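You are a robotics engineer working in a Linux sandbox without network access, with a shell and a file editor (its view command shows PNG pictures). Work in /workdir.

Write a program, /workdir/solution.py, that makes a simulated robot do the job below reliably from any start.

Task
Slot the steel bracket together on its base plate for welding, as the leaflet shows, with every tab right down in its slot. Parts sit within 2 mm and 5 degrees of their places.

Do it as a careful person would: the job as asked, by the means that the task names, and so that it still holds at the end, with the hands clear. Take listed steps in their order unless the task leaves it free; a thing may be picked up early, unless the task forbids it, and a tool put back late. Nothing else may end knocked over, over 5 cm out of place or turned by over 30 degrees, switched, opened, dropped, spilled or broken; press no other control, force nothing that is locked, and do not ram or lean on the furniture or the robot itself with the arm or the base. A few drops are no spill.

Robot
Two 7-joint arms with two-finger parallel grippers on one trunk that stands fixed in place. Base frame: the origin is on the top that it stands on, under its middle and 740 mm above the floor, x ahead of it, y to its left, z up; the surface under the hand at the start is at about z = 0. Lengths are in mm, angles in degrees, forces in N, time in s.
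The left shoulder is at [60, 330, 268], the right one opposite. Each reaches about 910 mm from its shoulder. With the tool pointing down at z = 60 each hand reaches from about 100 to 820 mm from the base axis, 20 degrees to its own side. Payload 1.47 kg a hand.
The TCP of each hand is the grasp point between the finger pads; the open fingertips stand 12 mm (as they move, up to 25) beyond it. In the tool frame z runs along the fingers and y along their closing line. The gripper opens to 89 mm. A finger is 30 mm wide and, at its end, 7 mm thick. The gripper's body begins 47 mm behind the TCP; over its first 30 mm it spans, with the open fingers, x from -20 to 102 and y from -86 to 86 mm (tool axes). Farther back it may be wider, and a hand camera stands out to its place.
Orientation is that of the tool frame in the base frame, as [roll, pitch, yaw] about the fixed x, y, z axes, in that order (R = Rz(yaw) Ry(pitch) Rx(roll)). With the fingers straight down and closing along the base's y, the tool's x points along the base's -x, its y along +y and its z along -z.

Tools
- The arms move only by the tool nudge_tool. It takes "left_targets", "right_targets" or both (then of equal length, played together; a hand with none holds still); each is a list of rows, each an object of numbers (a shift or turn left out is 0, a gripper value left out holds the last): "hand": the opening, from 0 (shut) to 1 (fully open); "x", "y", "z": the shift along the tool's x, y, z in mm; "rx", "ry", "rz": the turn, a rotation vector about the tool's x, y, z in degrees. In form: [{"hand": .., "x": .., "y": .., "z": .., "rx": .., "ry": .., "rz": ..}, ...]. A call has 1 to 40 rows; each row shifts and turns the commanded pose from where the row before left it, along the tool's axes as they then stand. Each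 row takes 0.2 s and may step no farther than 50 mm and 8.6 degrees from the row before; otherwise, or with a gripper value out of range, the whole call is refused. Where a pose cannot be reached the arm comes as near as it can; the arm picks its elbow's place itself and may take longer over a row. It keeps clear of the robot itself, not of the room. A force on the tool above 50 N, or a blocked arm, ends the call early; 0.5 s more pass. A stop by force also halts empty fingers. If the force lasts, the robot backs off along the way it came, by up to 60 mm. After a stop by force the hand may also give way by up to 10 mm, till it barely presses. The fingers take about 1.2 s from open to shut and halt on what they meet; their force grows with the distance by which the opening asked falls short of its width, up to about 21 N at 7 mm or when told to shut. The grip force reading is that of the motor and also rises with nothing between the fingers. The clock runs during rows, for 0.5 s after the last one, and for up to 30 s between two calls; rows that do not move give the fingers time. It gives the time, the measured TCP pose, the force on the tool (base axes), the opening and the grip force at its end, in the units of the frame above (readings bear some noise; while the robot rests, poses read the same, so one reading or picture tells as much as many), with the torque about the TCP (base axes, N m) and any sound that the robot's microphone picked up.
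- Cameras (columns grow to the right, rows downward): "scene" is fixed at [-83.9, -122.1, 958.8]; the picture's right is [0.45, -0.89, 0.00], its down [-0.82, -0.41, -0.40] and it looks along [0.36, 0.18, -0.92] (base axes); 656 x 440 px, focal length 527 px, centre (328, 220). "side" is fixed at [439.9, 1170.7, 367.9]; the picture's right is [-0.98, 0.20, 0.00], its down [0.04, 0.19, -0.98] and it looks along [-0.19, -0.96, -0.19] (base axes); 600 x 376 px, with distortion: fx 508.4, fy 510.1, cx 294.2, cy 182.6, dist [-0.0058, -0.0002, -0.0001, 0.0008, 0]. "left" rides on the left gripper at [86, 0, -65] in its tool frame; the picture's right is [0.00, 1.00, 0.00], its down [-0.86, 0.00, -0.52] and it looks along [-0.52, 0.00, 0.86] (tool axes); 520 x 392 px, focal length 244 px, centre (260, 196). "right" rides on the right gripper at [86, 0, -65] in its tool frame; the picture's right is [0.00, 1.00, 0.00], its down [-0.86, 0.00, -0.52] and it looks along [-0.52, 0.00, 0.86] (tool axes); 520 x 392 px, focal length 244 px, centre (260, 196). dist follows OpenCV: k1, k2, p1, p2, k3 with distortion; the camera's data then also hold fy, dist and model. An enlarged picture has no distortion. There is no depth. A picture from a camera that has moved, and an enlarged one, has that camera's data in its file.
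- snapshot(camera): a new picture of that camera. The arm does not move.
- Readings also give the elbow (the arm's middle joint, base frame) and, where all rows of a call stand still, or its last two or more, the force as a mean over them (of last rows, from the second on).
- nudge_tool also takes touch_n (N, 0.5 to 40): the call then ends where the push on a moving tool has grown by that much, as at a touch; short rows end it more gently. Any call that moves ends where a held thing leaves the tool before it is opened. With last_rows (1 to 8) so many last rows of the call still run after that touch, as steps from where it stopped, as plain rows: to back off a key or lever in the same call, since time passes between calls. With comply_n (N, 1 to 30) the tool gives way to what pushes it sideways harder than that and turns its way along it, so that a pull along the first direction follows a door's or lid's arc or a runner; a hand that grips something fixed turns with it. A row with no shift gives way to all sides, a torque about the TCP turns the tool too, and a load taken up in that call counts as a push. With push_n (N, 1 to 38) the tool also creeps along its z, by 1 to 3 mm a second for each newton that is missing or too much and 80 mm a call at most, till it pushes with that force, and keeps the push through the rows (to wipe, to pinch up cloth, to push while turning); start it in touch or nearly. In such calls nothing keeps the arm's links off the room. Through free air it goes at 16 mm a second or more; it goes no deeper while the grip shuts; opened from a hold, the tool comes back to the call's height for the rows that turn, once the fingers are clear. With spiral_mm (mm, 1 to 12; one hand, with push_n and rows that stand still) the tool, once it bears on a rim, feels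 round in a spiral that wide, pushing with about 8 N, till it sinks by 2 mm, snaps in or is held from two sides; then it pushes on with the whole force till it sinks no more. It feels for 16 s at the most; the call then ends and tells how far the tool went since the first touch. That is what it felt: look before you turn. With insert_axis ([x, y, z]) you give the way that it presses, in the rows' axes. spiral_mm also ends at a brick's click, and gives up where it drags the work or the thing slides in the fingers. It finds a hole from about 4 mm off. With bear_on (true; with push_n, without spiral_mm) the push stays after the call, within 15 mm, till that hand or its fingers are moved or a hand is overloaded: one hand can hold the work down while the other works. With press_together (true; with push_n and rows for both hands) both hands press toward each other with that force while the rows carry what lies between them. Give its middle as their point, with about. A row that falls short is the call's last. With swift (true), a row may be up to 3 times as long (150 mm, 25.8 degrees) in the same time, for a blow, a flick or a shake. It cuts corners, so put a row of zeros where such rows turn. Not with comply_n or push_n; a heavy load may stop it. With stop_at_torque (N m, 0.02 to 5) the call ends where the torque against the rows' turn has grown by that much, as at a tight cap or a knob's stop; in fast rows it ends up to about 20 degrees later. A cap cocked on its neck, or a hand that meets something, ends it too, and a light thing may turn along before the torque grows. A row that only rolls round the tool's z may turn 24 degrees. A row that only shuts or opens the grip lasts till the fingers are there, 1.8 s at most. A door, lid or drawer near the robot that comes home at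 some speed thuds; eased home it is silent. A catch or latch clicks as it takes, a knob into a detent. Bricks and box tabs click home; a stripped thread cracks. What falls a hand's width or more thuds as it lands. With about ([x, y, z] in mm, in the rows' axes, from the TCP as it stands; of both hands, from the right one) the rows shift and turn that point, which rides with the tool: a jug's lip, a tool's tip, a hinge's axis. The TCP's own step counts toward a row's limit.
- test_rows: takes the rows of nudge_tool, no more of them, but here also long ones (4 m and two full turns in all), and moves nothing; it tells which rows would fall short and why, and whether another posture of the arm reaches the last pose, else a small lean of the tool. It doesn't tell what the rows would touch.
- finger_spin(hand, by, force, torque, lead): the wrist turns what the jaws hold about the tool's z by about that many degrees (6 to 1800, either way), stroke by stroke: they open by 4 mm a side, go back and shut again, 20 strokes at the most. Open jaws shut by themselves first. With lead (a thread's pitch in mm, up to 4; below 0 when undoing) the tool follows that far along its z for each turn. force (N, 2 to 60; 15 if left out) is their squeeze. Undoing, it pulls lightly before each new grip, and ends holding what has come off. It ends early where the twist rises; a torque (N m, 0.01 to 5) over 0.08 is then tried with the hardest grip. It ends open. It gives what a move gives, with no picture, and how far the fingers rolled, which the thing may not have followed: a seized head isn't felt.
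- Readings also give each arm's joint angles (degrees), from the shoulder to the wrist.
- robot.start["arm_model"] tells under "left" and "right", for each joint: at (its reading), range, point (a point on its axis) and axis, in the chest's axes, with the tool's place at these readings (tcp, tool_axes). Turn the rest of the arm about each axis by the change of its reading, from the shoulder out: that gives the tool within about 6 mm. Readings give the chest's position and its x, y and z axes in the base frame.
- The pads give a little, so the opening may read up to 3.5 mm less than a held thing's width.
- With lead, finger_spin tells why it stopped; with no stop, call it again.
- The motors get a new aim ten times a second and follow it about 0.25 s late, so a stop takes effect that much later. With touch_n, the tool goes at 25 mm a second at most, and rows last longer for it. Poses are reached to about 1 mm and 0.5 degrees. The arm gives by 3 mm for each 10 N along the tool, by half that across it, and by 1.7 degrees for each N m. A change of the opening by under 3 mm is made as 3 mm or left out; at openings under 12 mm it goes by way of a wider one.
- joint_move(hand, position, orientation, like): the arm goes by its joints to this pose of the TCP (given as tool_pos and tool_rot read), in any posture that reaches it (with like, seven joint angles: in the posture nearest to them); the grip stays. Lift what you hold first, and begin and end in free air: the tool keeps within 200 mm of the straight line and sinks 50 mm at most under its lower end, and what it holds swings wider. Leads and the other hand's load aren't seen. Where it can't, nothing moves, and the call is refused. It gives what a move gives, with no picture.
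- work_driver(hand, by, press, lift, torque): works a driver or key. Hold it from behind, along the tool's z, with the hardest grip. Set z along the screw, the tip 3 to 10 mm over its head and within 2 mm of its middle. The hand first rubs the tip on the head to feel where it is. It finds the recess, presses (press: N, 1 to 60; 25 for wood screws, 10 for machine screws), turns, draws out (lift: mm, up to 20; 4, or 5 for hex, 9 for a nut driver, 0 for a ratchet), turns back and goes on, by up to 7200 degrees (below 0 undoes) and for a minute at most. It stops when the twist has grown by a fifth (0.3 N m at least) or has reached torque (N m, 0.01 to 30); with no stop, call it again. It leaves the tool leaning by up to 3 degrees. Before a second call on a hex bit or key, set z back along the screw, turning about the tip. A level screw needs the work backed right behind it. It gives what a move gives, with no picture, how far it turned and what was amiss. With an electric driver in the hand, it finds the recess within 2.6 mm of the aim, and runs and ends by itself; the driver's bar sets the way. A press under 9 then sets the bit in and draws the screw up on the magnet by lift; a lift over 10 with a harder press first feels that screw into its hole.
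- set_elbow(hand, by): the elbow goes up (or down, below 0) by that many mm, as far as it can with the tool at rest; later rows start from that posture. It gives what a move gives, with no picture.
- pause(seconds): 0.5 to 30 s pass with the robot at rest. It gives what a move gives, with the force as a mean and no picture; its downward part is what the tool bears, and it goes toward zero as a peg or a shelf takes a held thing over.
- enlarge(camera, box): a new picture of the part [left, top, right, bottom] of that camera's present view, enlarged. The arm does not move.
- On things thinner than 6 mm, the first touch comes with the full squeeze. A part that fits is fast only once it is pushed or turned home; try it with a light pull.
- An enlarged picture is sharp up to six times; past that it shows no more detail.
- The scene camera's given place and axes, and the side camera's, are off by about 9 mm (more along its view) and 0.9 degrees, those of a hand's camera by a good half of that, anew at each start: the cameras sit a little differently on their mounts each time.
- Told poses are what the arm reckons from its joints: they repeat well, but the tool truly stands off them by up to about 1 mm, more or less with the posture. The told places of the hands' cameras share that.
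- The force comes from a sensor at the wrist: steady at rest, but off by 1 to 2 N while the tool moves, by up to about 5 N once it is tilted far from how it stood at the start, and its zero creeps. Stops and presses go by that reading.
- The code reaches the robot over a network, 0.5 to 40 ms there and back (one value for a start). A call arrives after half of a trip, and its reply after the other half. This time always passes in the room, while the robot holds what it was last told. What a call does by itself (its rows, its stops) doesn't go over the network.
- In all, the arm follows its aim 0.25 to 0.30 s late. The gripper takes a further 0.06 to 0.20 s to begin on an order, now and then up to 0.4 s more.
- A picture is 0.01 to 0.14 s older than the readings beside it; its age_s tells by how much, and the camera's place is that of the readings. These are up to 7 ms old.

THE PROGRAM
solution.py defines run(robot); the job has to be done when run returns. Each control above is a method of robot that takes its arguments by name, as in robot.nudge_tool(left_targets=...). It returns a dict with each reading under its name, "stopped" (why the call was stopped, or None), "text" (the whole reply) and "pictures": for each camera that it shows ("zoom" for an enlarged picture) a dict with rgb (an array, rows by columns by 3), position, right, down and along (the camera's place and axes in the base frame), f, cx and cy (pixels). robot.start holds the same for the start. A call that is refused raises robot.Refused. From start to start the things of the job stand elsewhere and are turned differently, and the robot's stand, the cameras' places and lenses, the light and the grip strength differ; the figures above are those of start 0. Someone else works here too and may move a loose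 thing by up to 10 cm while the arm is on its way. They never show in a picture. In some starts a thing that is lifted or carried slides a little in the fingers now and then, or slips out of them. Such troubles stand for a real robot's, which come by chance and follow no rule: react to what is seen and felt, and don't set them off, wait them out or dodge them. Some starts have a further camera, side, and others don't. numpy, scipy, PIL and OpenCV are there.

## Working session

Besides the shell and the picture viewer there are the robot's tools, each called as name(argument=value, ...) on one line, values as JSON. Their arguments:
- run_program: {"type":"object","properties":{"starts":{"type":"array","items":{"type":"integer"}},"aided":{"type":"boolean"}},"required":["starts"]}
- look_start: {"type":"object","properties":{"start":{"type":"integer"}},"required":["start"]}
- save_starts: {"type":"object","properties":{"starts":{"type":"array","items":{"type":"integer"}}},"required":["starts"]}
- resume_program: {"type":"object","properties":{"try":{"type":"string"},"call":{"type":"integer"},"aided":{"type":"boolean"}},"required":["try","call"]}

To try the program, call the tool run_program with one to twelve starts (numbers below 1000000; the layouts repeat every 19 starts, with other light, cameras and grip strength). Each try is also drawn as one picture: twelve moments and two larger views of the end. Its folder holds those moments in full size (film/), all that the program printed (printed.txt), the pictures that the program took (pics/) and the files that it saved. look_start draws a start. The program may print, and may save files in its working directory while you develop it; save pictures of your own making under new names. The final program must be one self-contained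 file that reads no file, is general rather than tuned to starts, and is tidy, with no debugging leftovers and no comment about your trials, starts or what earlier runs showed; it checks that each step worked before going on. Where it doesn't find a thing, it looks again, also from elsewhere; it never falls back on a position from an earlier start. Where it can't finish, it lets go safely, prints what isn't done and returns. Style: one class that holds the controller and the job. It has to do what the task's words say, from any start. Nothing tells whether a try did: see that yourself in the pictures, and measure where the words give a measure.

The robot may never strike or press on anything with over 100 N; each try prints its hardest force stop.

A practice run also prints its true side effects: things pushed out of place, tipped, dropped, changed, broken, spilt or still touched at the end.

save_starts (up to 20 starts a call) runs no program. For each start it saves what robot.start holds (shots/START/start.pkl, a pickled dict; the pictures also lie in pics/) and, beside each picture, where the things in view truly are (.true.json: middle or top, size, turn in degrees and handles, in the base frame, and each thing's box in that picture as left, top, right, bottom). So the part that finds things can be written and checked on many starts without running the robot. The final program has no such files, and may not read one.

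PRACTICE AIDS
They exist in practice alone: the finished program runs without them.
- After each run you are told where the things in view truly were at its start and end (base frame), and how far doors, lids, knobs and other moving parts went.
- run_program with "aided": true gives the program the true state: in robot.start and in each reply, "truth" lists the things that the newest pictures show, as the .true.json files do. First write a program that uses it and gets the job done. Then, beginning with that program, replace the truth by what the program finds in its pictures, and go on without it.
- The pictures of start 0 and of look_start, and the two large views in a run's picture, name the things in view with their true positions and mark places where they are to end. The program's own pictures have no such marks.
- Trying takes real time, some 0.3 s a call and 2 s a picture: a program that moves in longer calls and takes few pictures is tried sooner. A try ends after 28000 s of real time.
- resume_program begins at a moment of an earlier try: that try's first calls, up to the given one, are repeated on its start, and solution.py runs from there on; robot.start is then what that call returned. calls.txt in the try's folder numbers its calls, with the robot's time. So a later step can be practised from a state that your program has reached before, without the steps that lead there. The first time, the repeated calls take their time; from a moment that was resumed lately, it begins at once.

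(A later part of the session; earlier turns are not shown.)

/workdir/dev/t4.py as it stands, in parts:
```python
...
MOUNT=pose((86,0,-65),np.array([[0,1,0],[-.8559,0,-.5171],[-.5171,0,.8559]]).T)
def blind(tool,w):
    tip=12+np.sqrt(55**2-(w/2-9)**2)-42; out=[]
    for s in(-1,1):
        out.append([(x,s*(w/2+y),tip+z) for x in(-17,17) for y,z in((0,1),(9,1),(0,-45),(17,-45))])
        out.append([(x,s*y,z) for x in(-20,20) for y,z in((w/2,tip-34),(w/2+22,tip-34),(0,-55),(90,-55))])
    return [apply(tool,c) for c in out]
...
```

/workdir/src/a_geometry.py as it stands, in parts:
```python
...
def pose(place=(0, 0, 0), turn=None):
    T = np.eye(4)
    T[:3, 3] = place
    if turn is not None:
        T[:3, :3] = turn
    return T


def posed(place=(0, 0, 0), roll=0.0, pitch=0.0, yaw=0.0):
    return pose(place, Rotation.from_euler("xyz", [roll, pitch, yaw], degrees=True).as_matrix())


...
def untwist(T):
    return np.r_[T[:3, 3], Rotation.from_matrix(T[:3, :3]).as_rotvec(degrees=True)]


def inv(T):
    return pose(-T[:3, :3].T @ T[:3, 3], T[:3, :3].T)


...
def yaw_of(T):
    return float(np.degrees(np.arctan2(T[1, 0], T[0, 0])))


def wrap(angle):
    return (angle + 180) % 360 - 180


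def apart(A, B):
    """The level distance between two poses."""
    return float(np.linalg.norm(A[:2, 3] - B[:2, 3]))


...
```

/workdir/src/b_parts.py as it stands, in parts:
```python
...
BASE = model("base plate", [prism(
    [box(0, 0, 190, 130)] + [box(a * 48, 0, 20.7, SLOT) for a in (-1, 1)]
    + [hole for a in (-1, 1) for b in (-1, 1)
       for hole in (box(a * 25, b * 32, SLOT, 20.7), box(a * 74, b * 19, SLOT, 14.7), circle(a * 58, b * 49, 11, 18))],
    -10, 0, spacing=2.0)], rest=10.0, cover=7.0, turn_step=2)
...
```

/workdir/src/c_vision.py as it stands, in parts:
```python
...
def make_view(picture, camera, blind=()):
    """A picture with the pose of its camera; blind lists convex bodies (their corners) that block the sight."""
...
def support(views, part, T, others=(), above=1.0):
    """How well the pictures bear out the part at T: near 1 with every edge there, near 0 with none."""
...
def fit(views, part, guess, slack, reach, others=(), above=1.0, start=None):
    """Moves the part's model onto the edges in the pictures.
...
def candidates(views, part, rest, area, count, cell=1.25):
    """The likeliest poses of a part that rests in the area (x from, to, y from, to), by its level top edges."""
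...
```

```bash
cd /workdir; cat src/c_vision.py; cat dev/t4.py; cat dev/e5.py; cat dev/draw.py
```

```text
# ---------------------------------------------------------------- pictures


def make_view(picture, camera, blind=()):
    """A picture with the pose of its camera; blind lists convex bodies (their corners) that block the sight."""
    rgb = np.asarray(picture["rgb"], np.float32)
    view = SimpleNamespace(rgb=rgb, camera=camera, f=picture["f"], field=edge_field(rgb),
                           centre=np.array([picture["cx"], picture["cy"]]) - 0.5)
    clear = np.zeros(rgb.shape[:2], np.uint8)
    clear[4:-4, 4:-4] = 1
    for corners in blind:
        cv2.fillConvexPoly(clear, cv2.convexHull(np.round(project(view, corners)).astype(np.int32)), 0)
    view.clear = clear
    return view


def project(view, points):
    seen = apply(inv(view.camera), points)
    return view.centre + view.f * seen[..., :2] / np.maximum(seen[..., 2:], 5.0)


def sample(image, pixels, how=cv2.INTER_LINEAR):
    grid = pixels if pixels.ndim == 3 else pixels[None]
    values = cv2.remap(image, grid.astype(np.float32), None, how)
    return values if pixels.ndim == 3 else values[0]


def edge_field(rgb, blur=0.9):
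    """Per pixel, the direction across the nearest edge as a vector of twice its angle, of length 1 when clear."""
    smooth = cv2.GaussianBlur(rgb, (0, 0), blur)
    gx, gy = cv2.Sobel(smooth, -1, 1, 0) / 8, cv2.Sobel(smooth, -1, 0, 1) / 8
    xx, yy, xy = (cv2.GaussianBlur((a * b).sum(2), (0, 0), 0.7) for a, b in ((gx, gx), (gy, gy), (gx, gy)))
    power = xx + yy
    return np.dstack([xx - yy, 2 * xy]) / (power + 6 * np.median(power[power > 0]) + 4)[..., None]


def doubled(normals):
    return np.stack([normals[..., 0] ** 2 - normals[..., 1] ** 2, 2 * normals[..., 0] * normals[..., 1]], -1)


def outline(view, part, T, others=(), above=1.0):
    """The part's edge points in the picture: their indices, their pixels and the normals across the edges."""
    keep = visible(part, T, view.camera[:3, 3], others, above)
    if len(keep) == 0:
        return keep, np.zeros((0, 2)), np.zeros((0, 2))
    pixels = project(view, apply(T, part.points[keep]))
    along = project(view, apply(T, part.points[keep] + 0.1 * part.tangents[keep])) - pixels
    length = np.linalg.norm(along, axis=1)
    good = (sample(view.clear, pixels, cv2.INTER_NEAREST) > 0) & (length > 0.3 * np.median(length))
    return keep[good], pixels[good], along[good, ::-1] * (1, -1) / length[good, None]


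def support(views, part, T, others=(), above=1.0):
    """How well the pictures bear out the part at T: near 1 with every edge there, near 0 with none."""
    total = count = 0
    for view in views:
        keep, pixels, normals = outline(view, part, T, others, above)
        if len(keep):
            total += (sample(view.field, pixels) * doubled(normals)).sum()
            count += len(keep)
    return float(total / max(count, 0.08 * len(part.points)))


def edges_across(view, pixels, normals, reach):
    """Offsets and strengths of the four clearest colour steps along each normal."""
    offsets = np.arange(-np.ceil(reach) - 3, np.ceil(reach) + 3.1, 0.5)
    strip = pixels[:, None] + offsets[:, None] * normals[:, None]
    strip = np.clip(strip, 2, np.array(view.clear.shape[::-1]) - 3)
    profile = np.mean([sample(view.rgb, strip + s * normals[:, None, ::-1] * (1, -1)) for s in range(-2, 3)], 0)
    slope = np.linalg.norm(gaussian_filter1d(profile, 1.6, axis=1, order=1, mode="nearest"), axis=2) * 2
    before, here, after = slope[:, :-2], slope[:, 1:-1], slope[:, 2:]
    noise = float(np.clip(np.percentile(slope, 20), 0.4, 1.2))
    peak = (here > before) & (here >= after) & (here > 2.5 * noise) & (np.abs(offsets[1:-1]) <= reach)
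    place = offsets[1:-1] + np.clip(0.25 * (before - after) / np.minimum(before - 2 * here + after, -1e-6), -1, 1)
    strength = np.where(peak, here, 0)
    strength /= strength + 0.35 * strength.max(1, keepdims=True) + 4 * noise
    best = np.argsort(-strength, 1)[:, :4]
    return np.take_along_axis(place, best, 1), np.take_along_axis(strength, best, 1)


def fit(views, part, guess, slack, reach, others=(), above=1.0, start=None):
    """Moves the part's model onto the edges in the pictures.

    slack is how far the guess may be off along and about the part's axes, reach how far an edge is looked for.
    """
    slack = np.array(slack, float)
    shift = np.zeros(6) if start is None else untwist(inv(guess) @ start)
    for span in (reach, reach / 2, reach / 4, 0, 0):
        T, rows = guess @ twist(shift), []
        for view in views:
            keep, pixels, normals = outline(view, part, T, others, above)
            if len(keep) == 0:
                continue
            width = max(span * view.f / np.linalg.norm(T[:3, 3] - view.camera[:3, 3]), 2.5)
            slope = [((project(view, apply(guess @ twist(shift + 0.01 * e), part.points[keep])) - pixels)
                      * normals).sum(1) / 0.01 for e in np.eye(6)]
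            rows.append((np.transpose(slope), np.full(len(keep), width), *edges_across(view, pixels, normals, width)))
        if not rows:
            break
        slope, widths, places, strengths = (np.concatenate(column) for column in zip(*rows))
        step = np.zeros(6)
        for narrow in np.repeat([0.6, 0.45, 0.33, 0.25], 3):
            sigma = (widths * narrow)[:, None]
            miss = places - (slope @ step)[:, None]
            pull = strengths * np.exp(-0.5 * (miss / sigma) ** 2)
            pull /= (pull.sum(1, keepdims=True) + 0.15) * 4 * sigma ** 2
            step += np.linalg.solve(slope.T @ (slope * pull.sum(1)[:, None]) + np.diag(slack ** -2),
                                    slope.T @ (pull * miss).sum(1) - (shift + step) / slack ** 2)
        shift += step
    return guess @ twist(shift)


def from_above(view, area, z, cell):
    """The picture as seen from straight above on the plane at height z, and where it is valid."""
    xs, ys = np.arange(area[0], area[1], cell), np.arange(area[2], area[3], cell)
    pixels = project(view, np.stack([*np.meshgrid(xs, ys), np.full((len(ys), len(xs)), z)], -1))
    scale = cell * view.f / max(view.camera[2, 3] - z, 50)
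    rgb = cv2.GaussianBlur(view.rgb, (0, 0), 0.35 * scale) if scale > 1.5 else view.rgb
    return sample(rgb, pixels), sample(view.clear, pixels, cv2.INTER_NEAREST)


def candidates(views, part, rest, area, count, cell=1.25):
    """The likeliest poses of a part that rests in the area (x from, to, y from, to), by its level top edges."""
    upward = np.maximum(part.faces[0][:, 2], part.faces[1][:, 2]) > 0.99
    tops = np.flatnonzero(upward & (np.abs(part.tangents[:, 2]) < 0.01) & part.sharp)
    heights = np.round(part.points[tops, 2], 1)
    layers = []
    for height in np.unique(heights):
        total, seen = 0, 0
        for view in views:
            rgb, valid = from_above(view, area, rest + height, cell)
            valid = cv2.erode(valid, np.ones((5, 5), np.uint8))[..., None].astype(np.float32)
            if valid.any():
                total, seen = total + edge_field(rgb, 0.7) * valid, seen + valid
        if np.ndim(total):
            layers.append((tops[heights == height], total / np.maximum(seen, 1)))
    if not layers:
        return []
    half = int(np.linalg.norm(part.points[tops, :2], axis=1).max() / cell) + 2
    yaws, scores = np.arange(0, 180, part.turn_step), []
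    for yaw in yaws:
        turn, score = posed(yaw=yaw), 0
        for members, field in layers:
            column, row = (np.round(apply(turn, part.points[members])[:, :2] / cell).astype(int) + half).T
            wanted = -doubled(apply(turn, part.tangents[members]))
            for channel in (0, 1):
                kernel = np.zeros((2 * half + 1, 2 * half + 1), np.float32)
                np.add.at(kernel, (row, column), wanted[:, channel])
                score = score + cv2.filter2D(field[..., channel], -1, kernel, borderType=cv2.BORDER_CONSTANT)
        scores.append(score)
    best, turns = np.max(scores, 0), np.argmax(scores, 0)
    rows, columns = np.nonzero(best == maximum_filter(best, 7))
    order = np.argsort(-best[rows, columns])[:count]
    return [posed((area[0] + c * cell, area[2] + r * cell, rest), yaw=yaws[turns[r, c]])
            for r, c in zip(rows[order], columns[order])]


import sys,pickle,time,glob
for f in ('src/a_geometry.py','src/b_parts.py','src/c_vision.py','dev/draw.py'): exec(open('/workdir/'+f).read())
np.set_printoptions(precision=1,suppress=True,linewidth=150)
MOUNT=pose((86,0,-65),np.array([[0,1,0],[-.8559,0,-.5171],[-.5171,0,.8559]]).T)
def blind(tool,w):
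    tip=12+np.sqrt(55**2-(w/2-9)**2)-42; out=[]
    for s in(-1,1):
        out.append([(x,s*(w/2+y),tip+z) for x in(-17,17) for y,z in((0,1),(9,1),(0,-45),(17,-45))])
        out.append([(x,s*y,z) for x in(-20,20) for y,z in((w/2,tip-34),(w/2+22,tip-34),(0,-55),(90,-55))])
    return [apply(tool,c) for c in out]
names={'slotted base plate':BASE,'long web':WEB,'cross rib':RIB,'end plate':END,'top plate':TOP,'round boss':BOSS}
for d in sorted(glob.glob('/workdir/runs/007_*')):
    out,tr=pickle.load(open(d+'/survey.pkl','rb'))
    tb=[t for t in tr if t['name']=='slotted base plate'][0]; B=posed((*tb['centre'][:2],10),yaw=tb['yaw'])
    views=[];offs=[]
    for h,p,tp,trot in out:
        R=Rotation.from_matrix(np.column_stack([p[k] for k in('right','down','along')])).as_matrix()
        tool=pose(tp,R@MOUNT[:3,:3].T)
        offs.append(p['position']-(tool@MOUNT)[:3,3])
        views.append(make_view(p,tool@MOUNT,blind(tool,88.7))); views[-1].hand=h; views[-1].tool=tool
    t0=time.time();line=[]
    for v in (views[1],views[3]):
        c=candidates([v],BASE,10,(40,500,-260,300),3)
        res=[]
        for T in c:
            T=fit([v],BASE,T,[4,4,4,1,1,2],4,above=5); res.append((support([v],BASE,T,above=5),T))
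        res.sort(key=lambda r:-r[0]); T=res[0][1]
        line.append(f'{apart(T,B):.1f} {res[0][0]:.2f}/{res[-1][0]:.2f}')
        if abs(wrap(yaw_of(T)-yaw_of(B)))>90: T=T@posed(yaw=180)
        corr=inv(v.camera)@B@inv(T)@v.camera
        for w in views:
            if w.hand==v.hand: w.corr=corr
    for w in views: w.camera=w.camera@w.corr
    print(d[-7:],'base',line,round(time.time()-t0,1),'offs',np.array(offs).ravel())
    items=[]
    for part in (WEB,RIB,END,TOP,BOSS):
        t0=time.time()
        c=candidates(views,part,part.rest,(30,520,-420,460),12); res=[]
        for k,T in enumerate(c):
            T=fit(views,part,T,[3,3,.7,.7,.3,3],2.5,above=part.cover); 
            e=min(np.linalg.norm(T[:2,3]-t['centre'][:2]) for t in tr if names.get(t['name']) is part)
            res.append((support(views,part,T,above=part.cover),e,k,T))
        res.sort(key=lambda r:-r[0])
        print('   ',part.name,' '.join(f'{r[0]:.2f}({r[1]:.0f},#{r[2]})' for r in res[:6]),round(time.time()-t0,1))
        items+=[(part,r[3],(),part.cover) for r in res[:2 if part in(RIB,END) else 1]]
    cv2.imwrite(f'/workdir/pics/s_{d.split("_")[-1]}.png',np.hstack([draw(views[i],items) for i in(3,1)]))
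def run(robot):
    np.set_printoptions(precision=2,suppress=True,linewidth=150)
    b=B(robot)
    out=[]
    truth={}
    def note(r):
        for t in r.get('truth',[]): truth[(t['name'],tuple(t['centre']))]=t
    note(robot.start)
    for h,s in(('left',1),('right',-1)):
        p,R=b.cmd[h]
        b.go(h,[330,s*330,max(p[2],300)],down(180))
    for h,s in(('left',1),('right',-1)):
        for k,(cx,cy) in enumerate(((250,s*290),(250,s*110))):
            R=down(180,25); cam=np.array([cx,cy,330.])
            b.go(h,cam-R@np.array([86,0,-65.]),R)
            print(b.last[h+'_joint angles'])
            r=robot.snapshot(camera=h); note(r)
            out.append((h,r['pictures'][h],b.last[h+'_tool_pos'],b.last[h+'_tool_rot']))
        b.go(h,[330,s*330,300],down(180))
    pickle.dump((out,list(truth.values())),open('survey.pkl','wb'))
    for h,s in(('left',1),('right',-1)):
        for tgt in ([210,265*s,52],[100,-185*s,50],[200,0,60]):
            r=robot.test_rows(**{h+'_targets':b.rows(h,np.array(tgt,float),down(180),step=400,astep=90)})
            print({k:v for k,v in r.items()})
        r=robot.test_rows(**{h+'_targets':[dict(x=80,y=-s*280,z=200),dict(rz=s*80)]}); print(r)
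import numpy as np, cv2
def draw(view,items,s=2,gain=1.0):
    im=cv2.resize(np.clip(view.rgb*gain*(0.7+0.3*view.clear[...,None])+np.array([40,0,0])*(1-view.clear[...,None]),0,255).astype(np.uint8),None,fx=s,fy=s,interpolation=cv2.INTER_CUBIC)
    cols=[(255,0,0),(0,255,0),(255,255,0),(255,0,255),(0,255,255),(255,128,0)]
    for k,it in enumerate(items):
        _,px,_=outline(view,*it)
        for u,v in px:
            cv2.circle(im,(int(((u+.5)*s-.5)*16),int(((v+.5)*s-.5)*16)),9,cols[k%6],-1,cv2.LINE_AA,4)
    return im[:,:,::-1].copy()
```

```bash
cd /workdir; cat dev/base.py; ls pics | head -80; ls runs/007_start11 runs/007_start11/pics; python3 -c "
import pickle
out,tr=pickle.load(open('runs/007_start11/survey.pkl','rb'))
for t in tr: print(t)
"
```

```text
import numpy as np, cv2, pickle
from scipy.spatial.transform import Rotation as Rot
def down(yaw, pitch=0):
    # tool pointing down, its x axis along base direction yaw
    return Rot.from_euler('xyz',[180,0,yaw],degrees=True).as_matrix()@Rot.from_euler('y',pitch,degrees=True).as_matrix()
class B:
    def __init__(s,robot):
        s.r=robot; s.last=robot.start; s.n=0
        s.cmd={h:s.pose(h) for h in('left','right')}
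    def pose(s,h):
        return np.array(s.last[h+'_tool_pos'],float),Rot.from_euler('xyz',s.last[h+'_tool_rot'],degrees=True).as_matrix()
    def rows(s,h,p,R,step=40,astep=8):
        p0,R0=s.cmd[h]
        rv=Rot.from_matrix(R0.T@R).as_rotvec(degrees=True)
        n=int(max(1,np.ceil(np.linalg.norm(p-p0)/step),np.ceil(np.linalg.norm(rv)/astep)))
        rows=[];Rc=R0
        for i in range(n):
            d=Rc.T@(p-p0)/n
            rows.append(dict(x=d[0],y=d[1],z=d[2],rx=rv[0]/n,ry=rv[1]/n,rz=rv[2]/n))
            Rc=Rc@Rot.from_rotvec(rv/n,degrees=True).as_matrix()
        return [{k:float(v) for k,v in r.items()} for r in rows]
    def go(s,h,p,R,hand=None,step=40,**kw):
        p=np.array(p,float)
        rows=s.rows(h,p,R,step)
        if hand is not None:
            for r in rows:r['hand']=hand
        s.last=s.r.nudge_tool(**{h+'_targets':rows},**kw)
        s.cmd[h]=(p,R)
        print(h,'->',p.round(1),'got',s.last[h+'_tool_pos'],s.last[h+'_tool_rot'],s.last[h+'_contact_force'],s.last[h+'_grip_width'],s.last['stopped'],list(s.last.get('pictures',{})))
        return s.last
    def save(s,name,pic):
        cv2.imwrite(name+'.png',pic['rgb'][:,:,::-1]); pickle.dump(pic,open(name+'.pkl','wb'))
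    def zoom(s,cam,box,name):
        r=s.r.enlarge(camera=cam,box=box); p=r['pictures']['zoom']
        0 and print(name,{k:(v.shape if k=='rgb' else v) for k,v in p.items()})
        s.save(name,p); return p
    def snap(s,cam,name):
        r=s.r.snapshot(camera=cam); p=r['pictures'][cam]; s.save(name,p); return p
a.png
b.png
f0.png
f1.png
f2.png
f3.png
f4.png
f5.png
f_hover.png
f_hoverz.png
f_ins.png
m0.png
m12.png
m18.png
m6.png
r_end.png
r_rib.png
r_web.png
s_start0.png
s_start1.png
s_start11.png
s_start12.png
s_start13.png
s_start14.png
s_start15.png
s_start18.png
s_start3.png
s_start4.png
s_start6.png
s_start7.png
runs/007_start11:
calls.txt
film
film.png
pics
printed.txt
solution.py
survey.pkl

runs/007_start11/pics:
000_left.json
000_left.png
000_right.json
000_right.png
000_scene.json
000_scene.png
000_side.json
000_side.png
004_left.json
004_left.png
007_left.json
007_left.png
010_right.json
010_right.png
013_right.json
013_right.png
{'name': 'slotted base plate', 'centre': [291.0, 98.0, 5.0], 'size': [190.0, 130.0, 10.0], 'yaw': -59.0, 'tilt': 0, 'foot_top_z': [0.0, 10.0]}
{'name': 'long web', 'centre': [310.0, 265.0, 40.0], 'size': [140.0, 6.0, 69.0], 'yaw': 0.0, 'tilt': 0, 'foot_top_z': [6.0, 75.0]}
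{'name': 'cross rib', 'centre': [310.0, 315.0, 44.0], 'size': [100.0, 6.0, 76.0], 'yaw': 0.0, 'tilt': 0, 'foot_top_z': [6.0, 83.0]}
{'name': 'end plate', 'centre': [310.0, 365.0, 29.0], 'size': [64.0, 6.0, 45.0], 'yaw': 0.0, 'tilt': 0, 'foot_top_z': [6.0, 51.0]}
{'name': 'cross rib', 'centre': [310.0, -65.0, 44.0], 'size': [100.0, 6.0, 76.0], 'yaw': 0.0, 'tilt': 0, 'foot_top_z': [6.0, 83.0]}
{'name': 'end plate', 'centre': [310.0, -115.0, 29.0], 'size': [64.0, 6.0, 45.0], 'yaw': 0.0, 'tilt': 0, 'foot_top_z': [6.0, 51.0]}
{'name': 'top plate', 'centre': [345.0, -205.0, 16.0], 'size': [92.0, 56.0, 8.0], 'yaw': 7.0, 'tilt': 0, 'foot_top_z': [12.0, 20.0]}
{'name': 'round boss', 'centre': [238.0, -144.0, 15.0], 'size': [32.0, 32.0, 29.0], 'yaw': 150.0, 'tilt': 0, 'foot_top_z': [0.0, 29.0]}
{'name': 'leaflet', 'centre': [613.0, 80.0, 133.0], 'size': [420.0, 193.0, 265.0], 'yaw': -88.0, 'tilt': 0, 'foot_top_z': [0.0, 265.0]}
{'name': 'arc screen', 'centre': [830.0, 100.0, 194.0], 'size': [440.0, 1440.0, 1867.0], 'yaw': 0.0, 'tilt': 0, 'foot_top_z': [-740.0, 1127.0]}
{'name': 'parts bin', 'centre': [650.0, -370.0, 35.0], 'size': [200.0, 140.0, 70.0], 'yaw': -87.0, 'tilt': 0, 'foot_top_z': [0.0, 70.0]}
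{'name': 'parts bin', 'centre': [650.0, 570.0, 35.0], 'size': [200.0, 140.0, 70.0], 'yaw': -93.0, 'tilt': 0, 'foot_top_z': [0.0, 70.0]}
```

View /workdir/pics/s_start11.png

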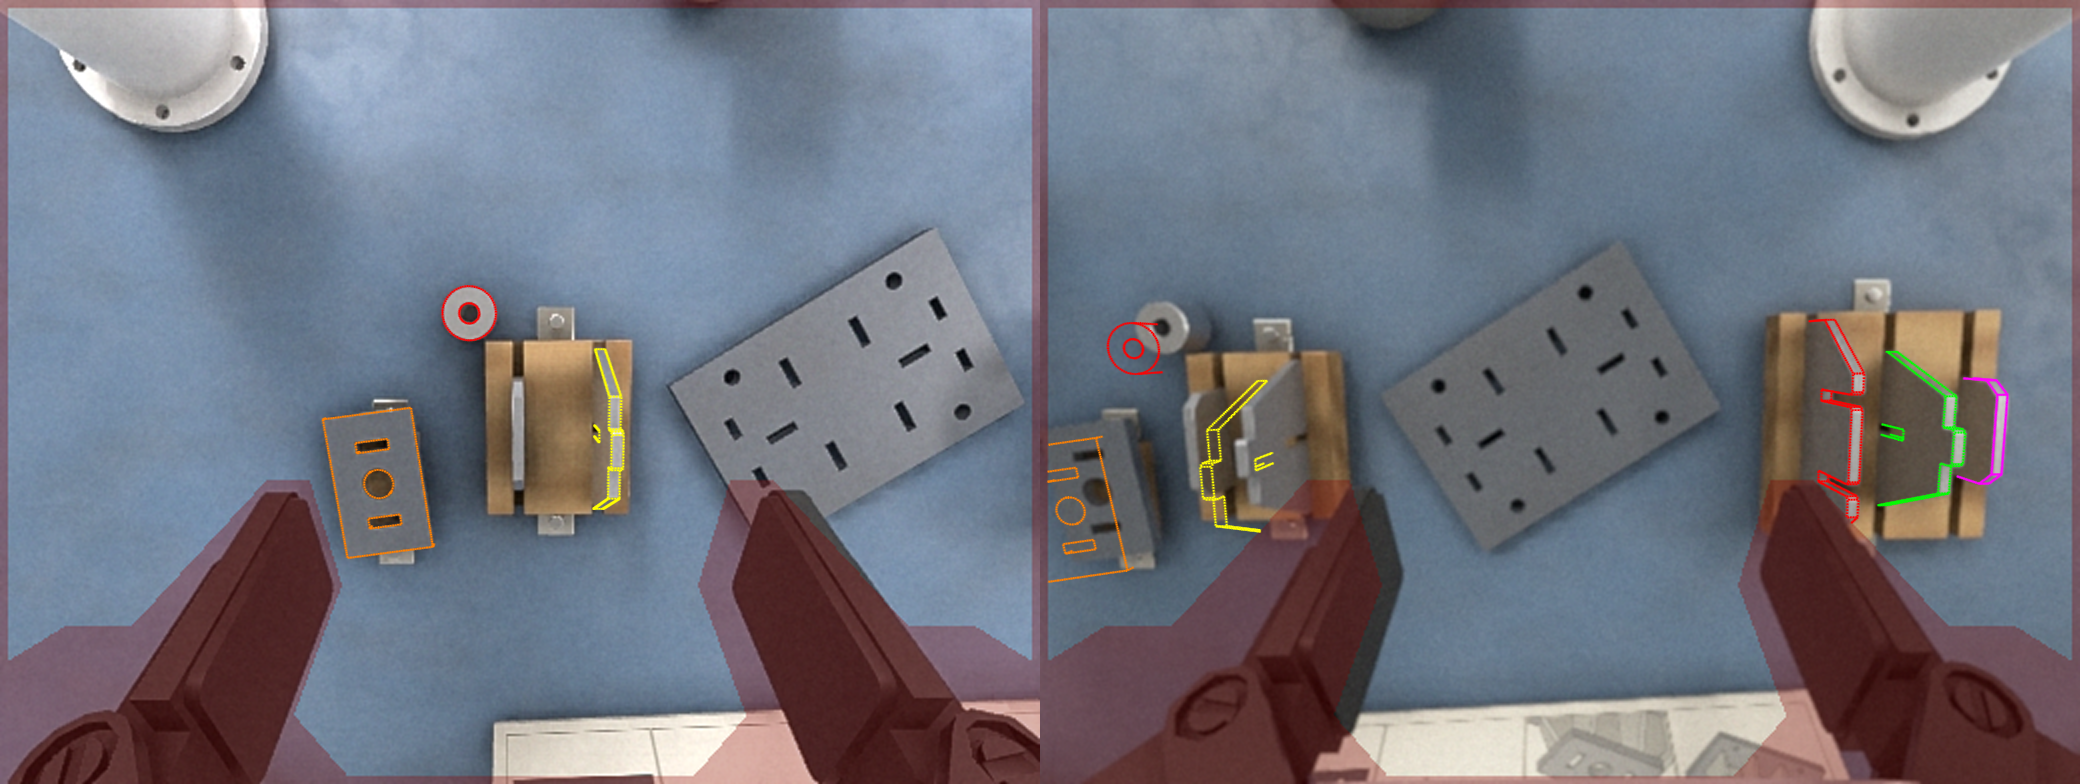

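View /workdir/start0/pics/000_scene.png

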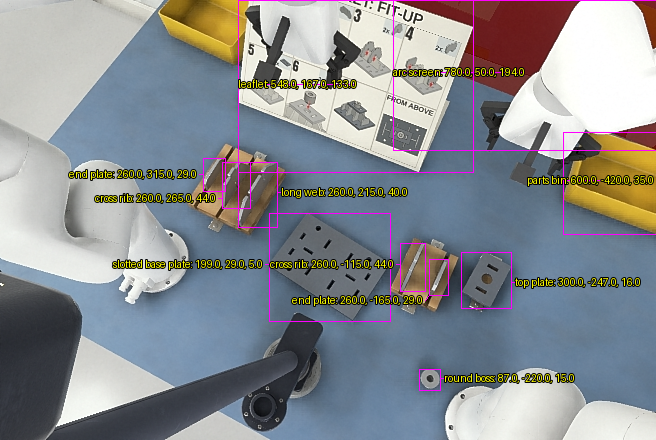

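```bash
cd /workdir; cat > dev/t5.py <<'E'
import sys,pickle,time,glob
src=open('/workdir/dev/t4.py').read().split("for d in sorted")[0]; exec(src)
for d in sorted(glob.glob('/workdir/runs/007_*')):
    out,tr=pickle.load(open(d+'/survey.pkl','rb'))
    tb=[t for t in tr if t['name']=='slotted base plate'][0]; B=posed((*tb['centre'][:2],10),yaw=tb['yaw'])
    views=[]
    for h,p,tp,trot in out:
        R=Rotation.from_matrix(np.column_stack([p[k] for k in('right','down','along')])).as_matrix()
        tool=pose(tp,R@MOUNT[:3,:3].T)
        views.append(make_view(p,tool@MOUNT,blind(tool,88.7)))
    line=[]
    for v in (views[1],views[3]):
        c=candidates([v],BASE,10,(40,500,-260,300),3)
        T0=c[0]
        T=fit([v],BASE,T0,[4,4,4,1,1,2],4,above=5)
        T2=fit([v],BASE,T0,[4,4,4,1,1,2],4,above=-50)
        line.append(f'cand {apart(T0,B):.1f} {wrap(2*(yaw_of(T0)-yaw_of(B)))/2:.1f} fit {apart(T,B):.1f} z{T[2,3]:.1f} {support([v],BASE,T,above=5):.2f} fit2 {apart(T2,B):.1f} z{T2[2,3]:.1f} {support([v],BASE,T2,above=-50):.2f}')
    print(d[-7:],*line,sep=' | ')
E
python3 dev/t5.py
```

```text
_start0 | cand 5.3 1.0 fit 4.2 z13.9 0.80 fit2 4.2 z13.9 0.75 | cand 4.0 -1.0 fit 3.0 z13.6 0.78 fit2 2.9 z12.9 0.76
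_start1 | cand 9.0 0.0 fit 9.2 z7.5 0.83 fit2 9.3 z7.8 0.78 | cand 1.3 0.0 fit 0.7 z9.8 0.78 fit2 0.6 z9.8 0.72
start11 | cand 5.8 1.0 fit 6.0 z4.7 0.26 fit2 6.0 z4.8 0.69 | cand 10.1 1.0 fit 5.6 z18.1 0.69 fit2 5.6 z18.1 0.69
start12 | cand 6.6 0.0 fit 7.6 z4.9 0.77 fit2 7.6 z5.1 0.74 | cand 2.5 0.0 fit 2.0 z12.7 0.78 fit2 2.1 z12.9 0.73
start13 | cand 3.0 0.0 fit 3.0 z-0.6 0.00 fit2 2.9 z-1.5 0.74 | cand 2.7 0.0 fit 4.1 z5.0 0.81 fit2 4.7 z3.7 0.72
start14 | cand 7.4 0.0 fit 7.4 z13.0 0.81 fit2 7.5 z13.0 0.77 | cand 5.3 0.0 fit 2.4 z2.9 0.00 fit2 1.7 z1.4 0.72
start15 | cand 8.3 -1.0 fit 8.1 z3.2 0.00 fit2 8.1 z3.5 0.79 | cand 3.2 -1.0 fit 1.7 z7.4 0.79 fit2 1.6 z7.3 0.70
start18 | cand 5.5 0.0 fit 4.9 z4.5 0.71 fit2 4.8 z4.8 0.68 | cand 2.5 0.0 fit 3.8 z12.1 0.79 fit2 3.3 z11.4 0.75
_start3 | cand 3.9 2.0 fit 3.5 z12.2 0.76 fit2 3.5 z12.5 0.72 | cand 21.1 0.0 fit 13.5 z0.4 0.00 fit2 10.0 z-4.3 0.71
_start4 | cand 0.0 0.0 fit 1.4 z7.6 0.78 fit2 0.8 z8.5 0.69 | cand 3.8 0.0 fit 5.2 z17.3 0.72 fit2 5.2 z17.3 0.72
_start6 | cand 10.3 -1.0 fit 9.0 z16.4 0.76 fit2 9.0 z16.4 0.76 | cand 8.8 -1.0 fit 5.5 z23.4 0.73 fit2 5.5 z23.4 0.73
_start7 | cand 6.8 -1.0 fit 7.2 z5.8 0.79 fit2 7.2 z6.4 0.76 | cand 10.1 -1.0 fit 8.4 z3.9 0.00 fit2 8.6 z4.4 0.73
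```

```bash
cd /workdir; cat > dev/t6.py <<'E'
import sys,pickle,time,glob
src=open('/workdir/dev/t4.py').read().split("for d in sorted")[0]; exec(src)
np.set_printoptions(precision=2,suppress=True,linewidth=170)
for d in sorted(glob.glob('/workdir/runs/007_*'))[:5]:
    out,tr=pickle.load(open(d+'/survey.pkl','rb'))
    for h,p,tp,trot in out[::2]:
        R=Rotation.from_matrix(np.column_stack([p[k] for k in('right','down','along')])).as_matrix()
        print(h,untwist(inv(MOUNT)@inv(posed(tp,*trot))@pose(p['position'],R)),p['f'],p['cx'],p['cy'])
for s in range(19):
    st=pickle.load(open(f'/workdir/shots/{s}/start.pkl','rb'))
    o=[]
    for h in('left','right'):
        p=st['pictures'][h]
        R=Rotation.from_matrix(np.column_stack([p[k] for k in('right','down','along')])).as_matrix()
        o+=[untwist(inv(MOUNT)@inv(posed(st[h+'_tool_pos'],*st[h+'_tool_rot']))@pose(p['position'],R)),p['f'],st[h+'_tool_pos']]
    print(s,*o)
print(st.keys()); print([j['range'] for j in st['arm_model']['left']['joints']] if 'joints' in st['arm_model']['left'] else st['arm_model']['left'])
E
python3 dev/t6.py
```

```text
left [-1.19 -0.57  1.3  -0.06 -0.06 -0.08] 243.5 260.0 196.0
right [ 0.56 -0.46 -0.31 -0.02 -0.05 -0.06] 243.5 260.0 196.0
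left [ 0.22 -1.96  1.15 -0.07 -0.01  0.09] 243.5 260.0 196.0
right [ 0.28  0.19 -0.13 -0.08 -0.02  0.06] 243.5 260.0 196.0
left [-0.7   0.23  1.39 -0.01  0.11  0.02] 243.5 260.0 196.0
right [-0.3  -0.79 -0.43  0.06  0.1  -0.01] 243.5 260.0 196.0
left [ 0.91 -1.26  1.45  0.02  0.05  0.01] 243.5 260.0 196.0
right [-0.14  0.32 -0.09 -0.03  0.09  0.03] 243.5 260.0 196.0
left [-0.21 -1.59  1.1  -0.    0.12  0.04] 243.5 260.0 196.0
right [ 0.19  0.03 -0.22 -0.11  0.09  0.06] 243.5 260.0 196.0
0 [-1.1  -0.86  1.23  0.   -0.02 -0.09] 243.5 [362.1, 148.5, 335.1] [ 0.4  -0.48 -0.17 -0.02 -0.04 -0.05] 243.5 [418.8, -196.3, 257.5]
1 [ 0.09 -2.25  0.8  -0.11  0.    0.08] 243.5 [346.2, 182.9, 334.6] [ 0.    0.44  0.21 -0.13 -0.04  0.02] 243.5 [386.3, -60.8, 331.5]
2 [-1.2  -1.15  0.94  0.03 -0.   -0.01] 243.5 [371.9, 275.8, 332.0] [ 0.59 -0.29 -0.29  0.01 -0.03 -0.04] 243.5 [450.8, -106.8, 263.7]
3 [ 1.   -0.64  1.25  0.02  0.05 -0.04] 243.5 [475.1, 296.7, 242.2] [-0.5   0.02  3.64  0.   -0.01 -0.01] 243.5 [386.7, -62.1, 325.1]
4 [ 0.66 -2.37  1.02 -0.05  0.05 -0.02] 243.5 [386.3, 62.2, 331.1] [ 0.11  0.17  0.1  -0.05  0.03  0.02] 243.5 [368.4, -281.5, 310.6]
5 [-0.94 -0.41  1.85 -0.03  0.01 -0.02] 243.5 [369.9, 277.9, 341.2] [ 0.17 -1.28 -0.78 -0.02  0.01  0.01] 243.5 [381.2, -89.0, 344.0]
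6 [ 0.16 -1.79  0.44  0.   -0.05  0.04] 243.5 [372.1, 275.1, 298.1] [ 0.   -0.05  0.09 -0.01 -0.02  0.04] 243.5 [439.8, -144.0, 250.1]
7 [-0.6  -0.69  1.34 -0.06 -0.    0.01] 243.5 [405.4, 223.3, 269.7] [ 0.4  -0.5  -0.53 -0.08 -0.01  0.01] 243.5 [449.2, -111.6, 256.4]
8 [-0.9  -1.29  0.97  0.03 -0.02 -0.08] 243.5 [427.0, 178.4, 266.4] [ 0.6  -0.05 -0.5  -0.01 -0.07 -0.05] 243.5 [418.8, -196.6, 307.5]
9 [ 0.8  -1.24  0.71  0.02 -0.01 -0.01] 243.5 [442.0, 289.4, 272.2] [-0.09 -0.01  0.05 -0.03  0.   -0.01] 243.5 [380.6, -93.6, 306.3]
10 [ 0.9  -0.42  1.85  0.03  0.03  0.03] 243.5 [393.2, 244.1, 273.3] [-0.7  -0.34 -0.21 -0.    0.    0.04] 243.5 [449.2, -110.7, 268.0]
11 [-0.62 -0.18  1.64 -0.01  0.03  0.05] 243.5 [434.7, 298.5, 264.3] [-0.1  -0.58 -0.58 -0.01  0.08  0.08] 243.5 [540.5, -94.3, 266.2]
12 [ 1.14 -1.83  0.93  0.01  0.04  0.01] 243.5 [427.3, 179.0, 285.1] [-0.06  0.17  0.1  -0.07  0.05 -0.03] 243.5 [420.6, -192.9, 268.0]
13 [-0.2  -1.92  0.65 -0.09  0.06  0.1 ] 243.5 [412.2, 210.5, 281.0] [ 0.2   0.53  0.26 -0.15  0.01  0.06] 243.5 [424.5, -183.3, 274.4]
14 [-0.55 -1.53  0.6   0.18  0.02  0.07] 243.5 [363.7, 145.3, 341.3] [ 0.2  -0.12 -0.19  0.13  0.08  0.06] 243.5 [434.2, -159.7, 275.9]
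15 [ 0.9  -0.59  1.75 -0.08 -0.03  0.07] 243.5 [423.3, 186.7, 264.8] [-0.9  -0.51 -0.31 -0.03  0.    0.12] 243.5 [443.2, -132.8, 281.7]
16 [ 0.81 -0.95  1.01 -0.09  0.    0.03] 243.5 [424.7, 185.7, 293.9] [-0.6   0.03  0.14 -0.08 -0.04  0.03] 243.5 [424.9, -183.2, 299.6]
17 [ 0.45 -0.69  5.02 -0.06 -0.2  -0.07] 243.5 [387.7, 253.0, 321.3] [-0.3  -0.42 -0.43  0.03 -0.09 -0.06] 243.5 [451.0, -103.4, 285.0]
18 [-0.15 -0.14  1.96  0.1  -0.   -0.03] 243.5 [376.1, 106.7, 292.1] [-0.35 -0.61 -0.72  0.17  0.   -0.05] 243.5 [364.7, -143.1, 327.8]
dict_keys(['stopped', 'text', 'time', 'left_tool_pos', 'left_tool_rot', 'left_contact_force', 'left_ft_torque', 'left_grip_width', 'left_finger_force', 'left_joint angles', 'left_elbow', 'right_tool_pos', 'right_tool_rot', 'right_contact_force', 'right_ft_torque', 'right_grip_width', 'right_finger_force', 'right_joint angles', 'right_elbow', 'chest position', 'chest axes', 'pictures', 'arm_model'])
{'at': [58.59, -19.03, -20.21, 124.31, -6.7, 73.78, -138.8], 'range': [[-175.0, 175.0], [-116.0, 118.0], [-175.0, 175.0], [-3.0, 181.0], [-175.0, 175.0], [-95.0, 178.0], [-175.0, 175.0]], 'point': [[60.0, 330.0, 0.0], [60.0, 330.0, 0.0], [10.2, 411.5, 277.0], [50.0, 381.2, 293.1], [319.2, 156.9, 271.0], [319.2, 156.9, 271.0], [376.2, 106.7, 173.9]], 'axis': [[0.0, 0.0, -1.0], [0.8535, 0.5211, 0.0], [0.1699, -0.2783, -0.9453], [0.6307, 0.7678, -0.1127], [-0.7212, 0.6336, 0.2801], [0.6598, 0.7514, -0.0007], [0.0012, 0.0, 1.0]], 'slides': [False, False, False, False, False, False, False], 'tcp': [376.0, 106.7, 24.2], 'tool_axes': [[-1.0, 0.0015, 0.0012], [0.0015, 1.0, 0.0], [-0.0012, 0.0, -1.0]]}
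```

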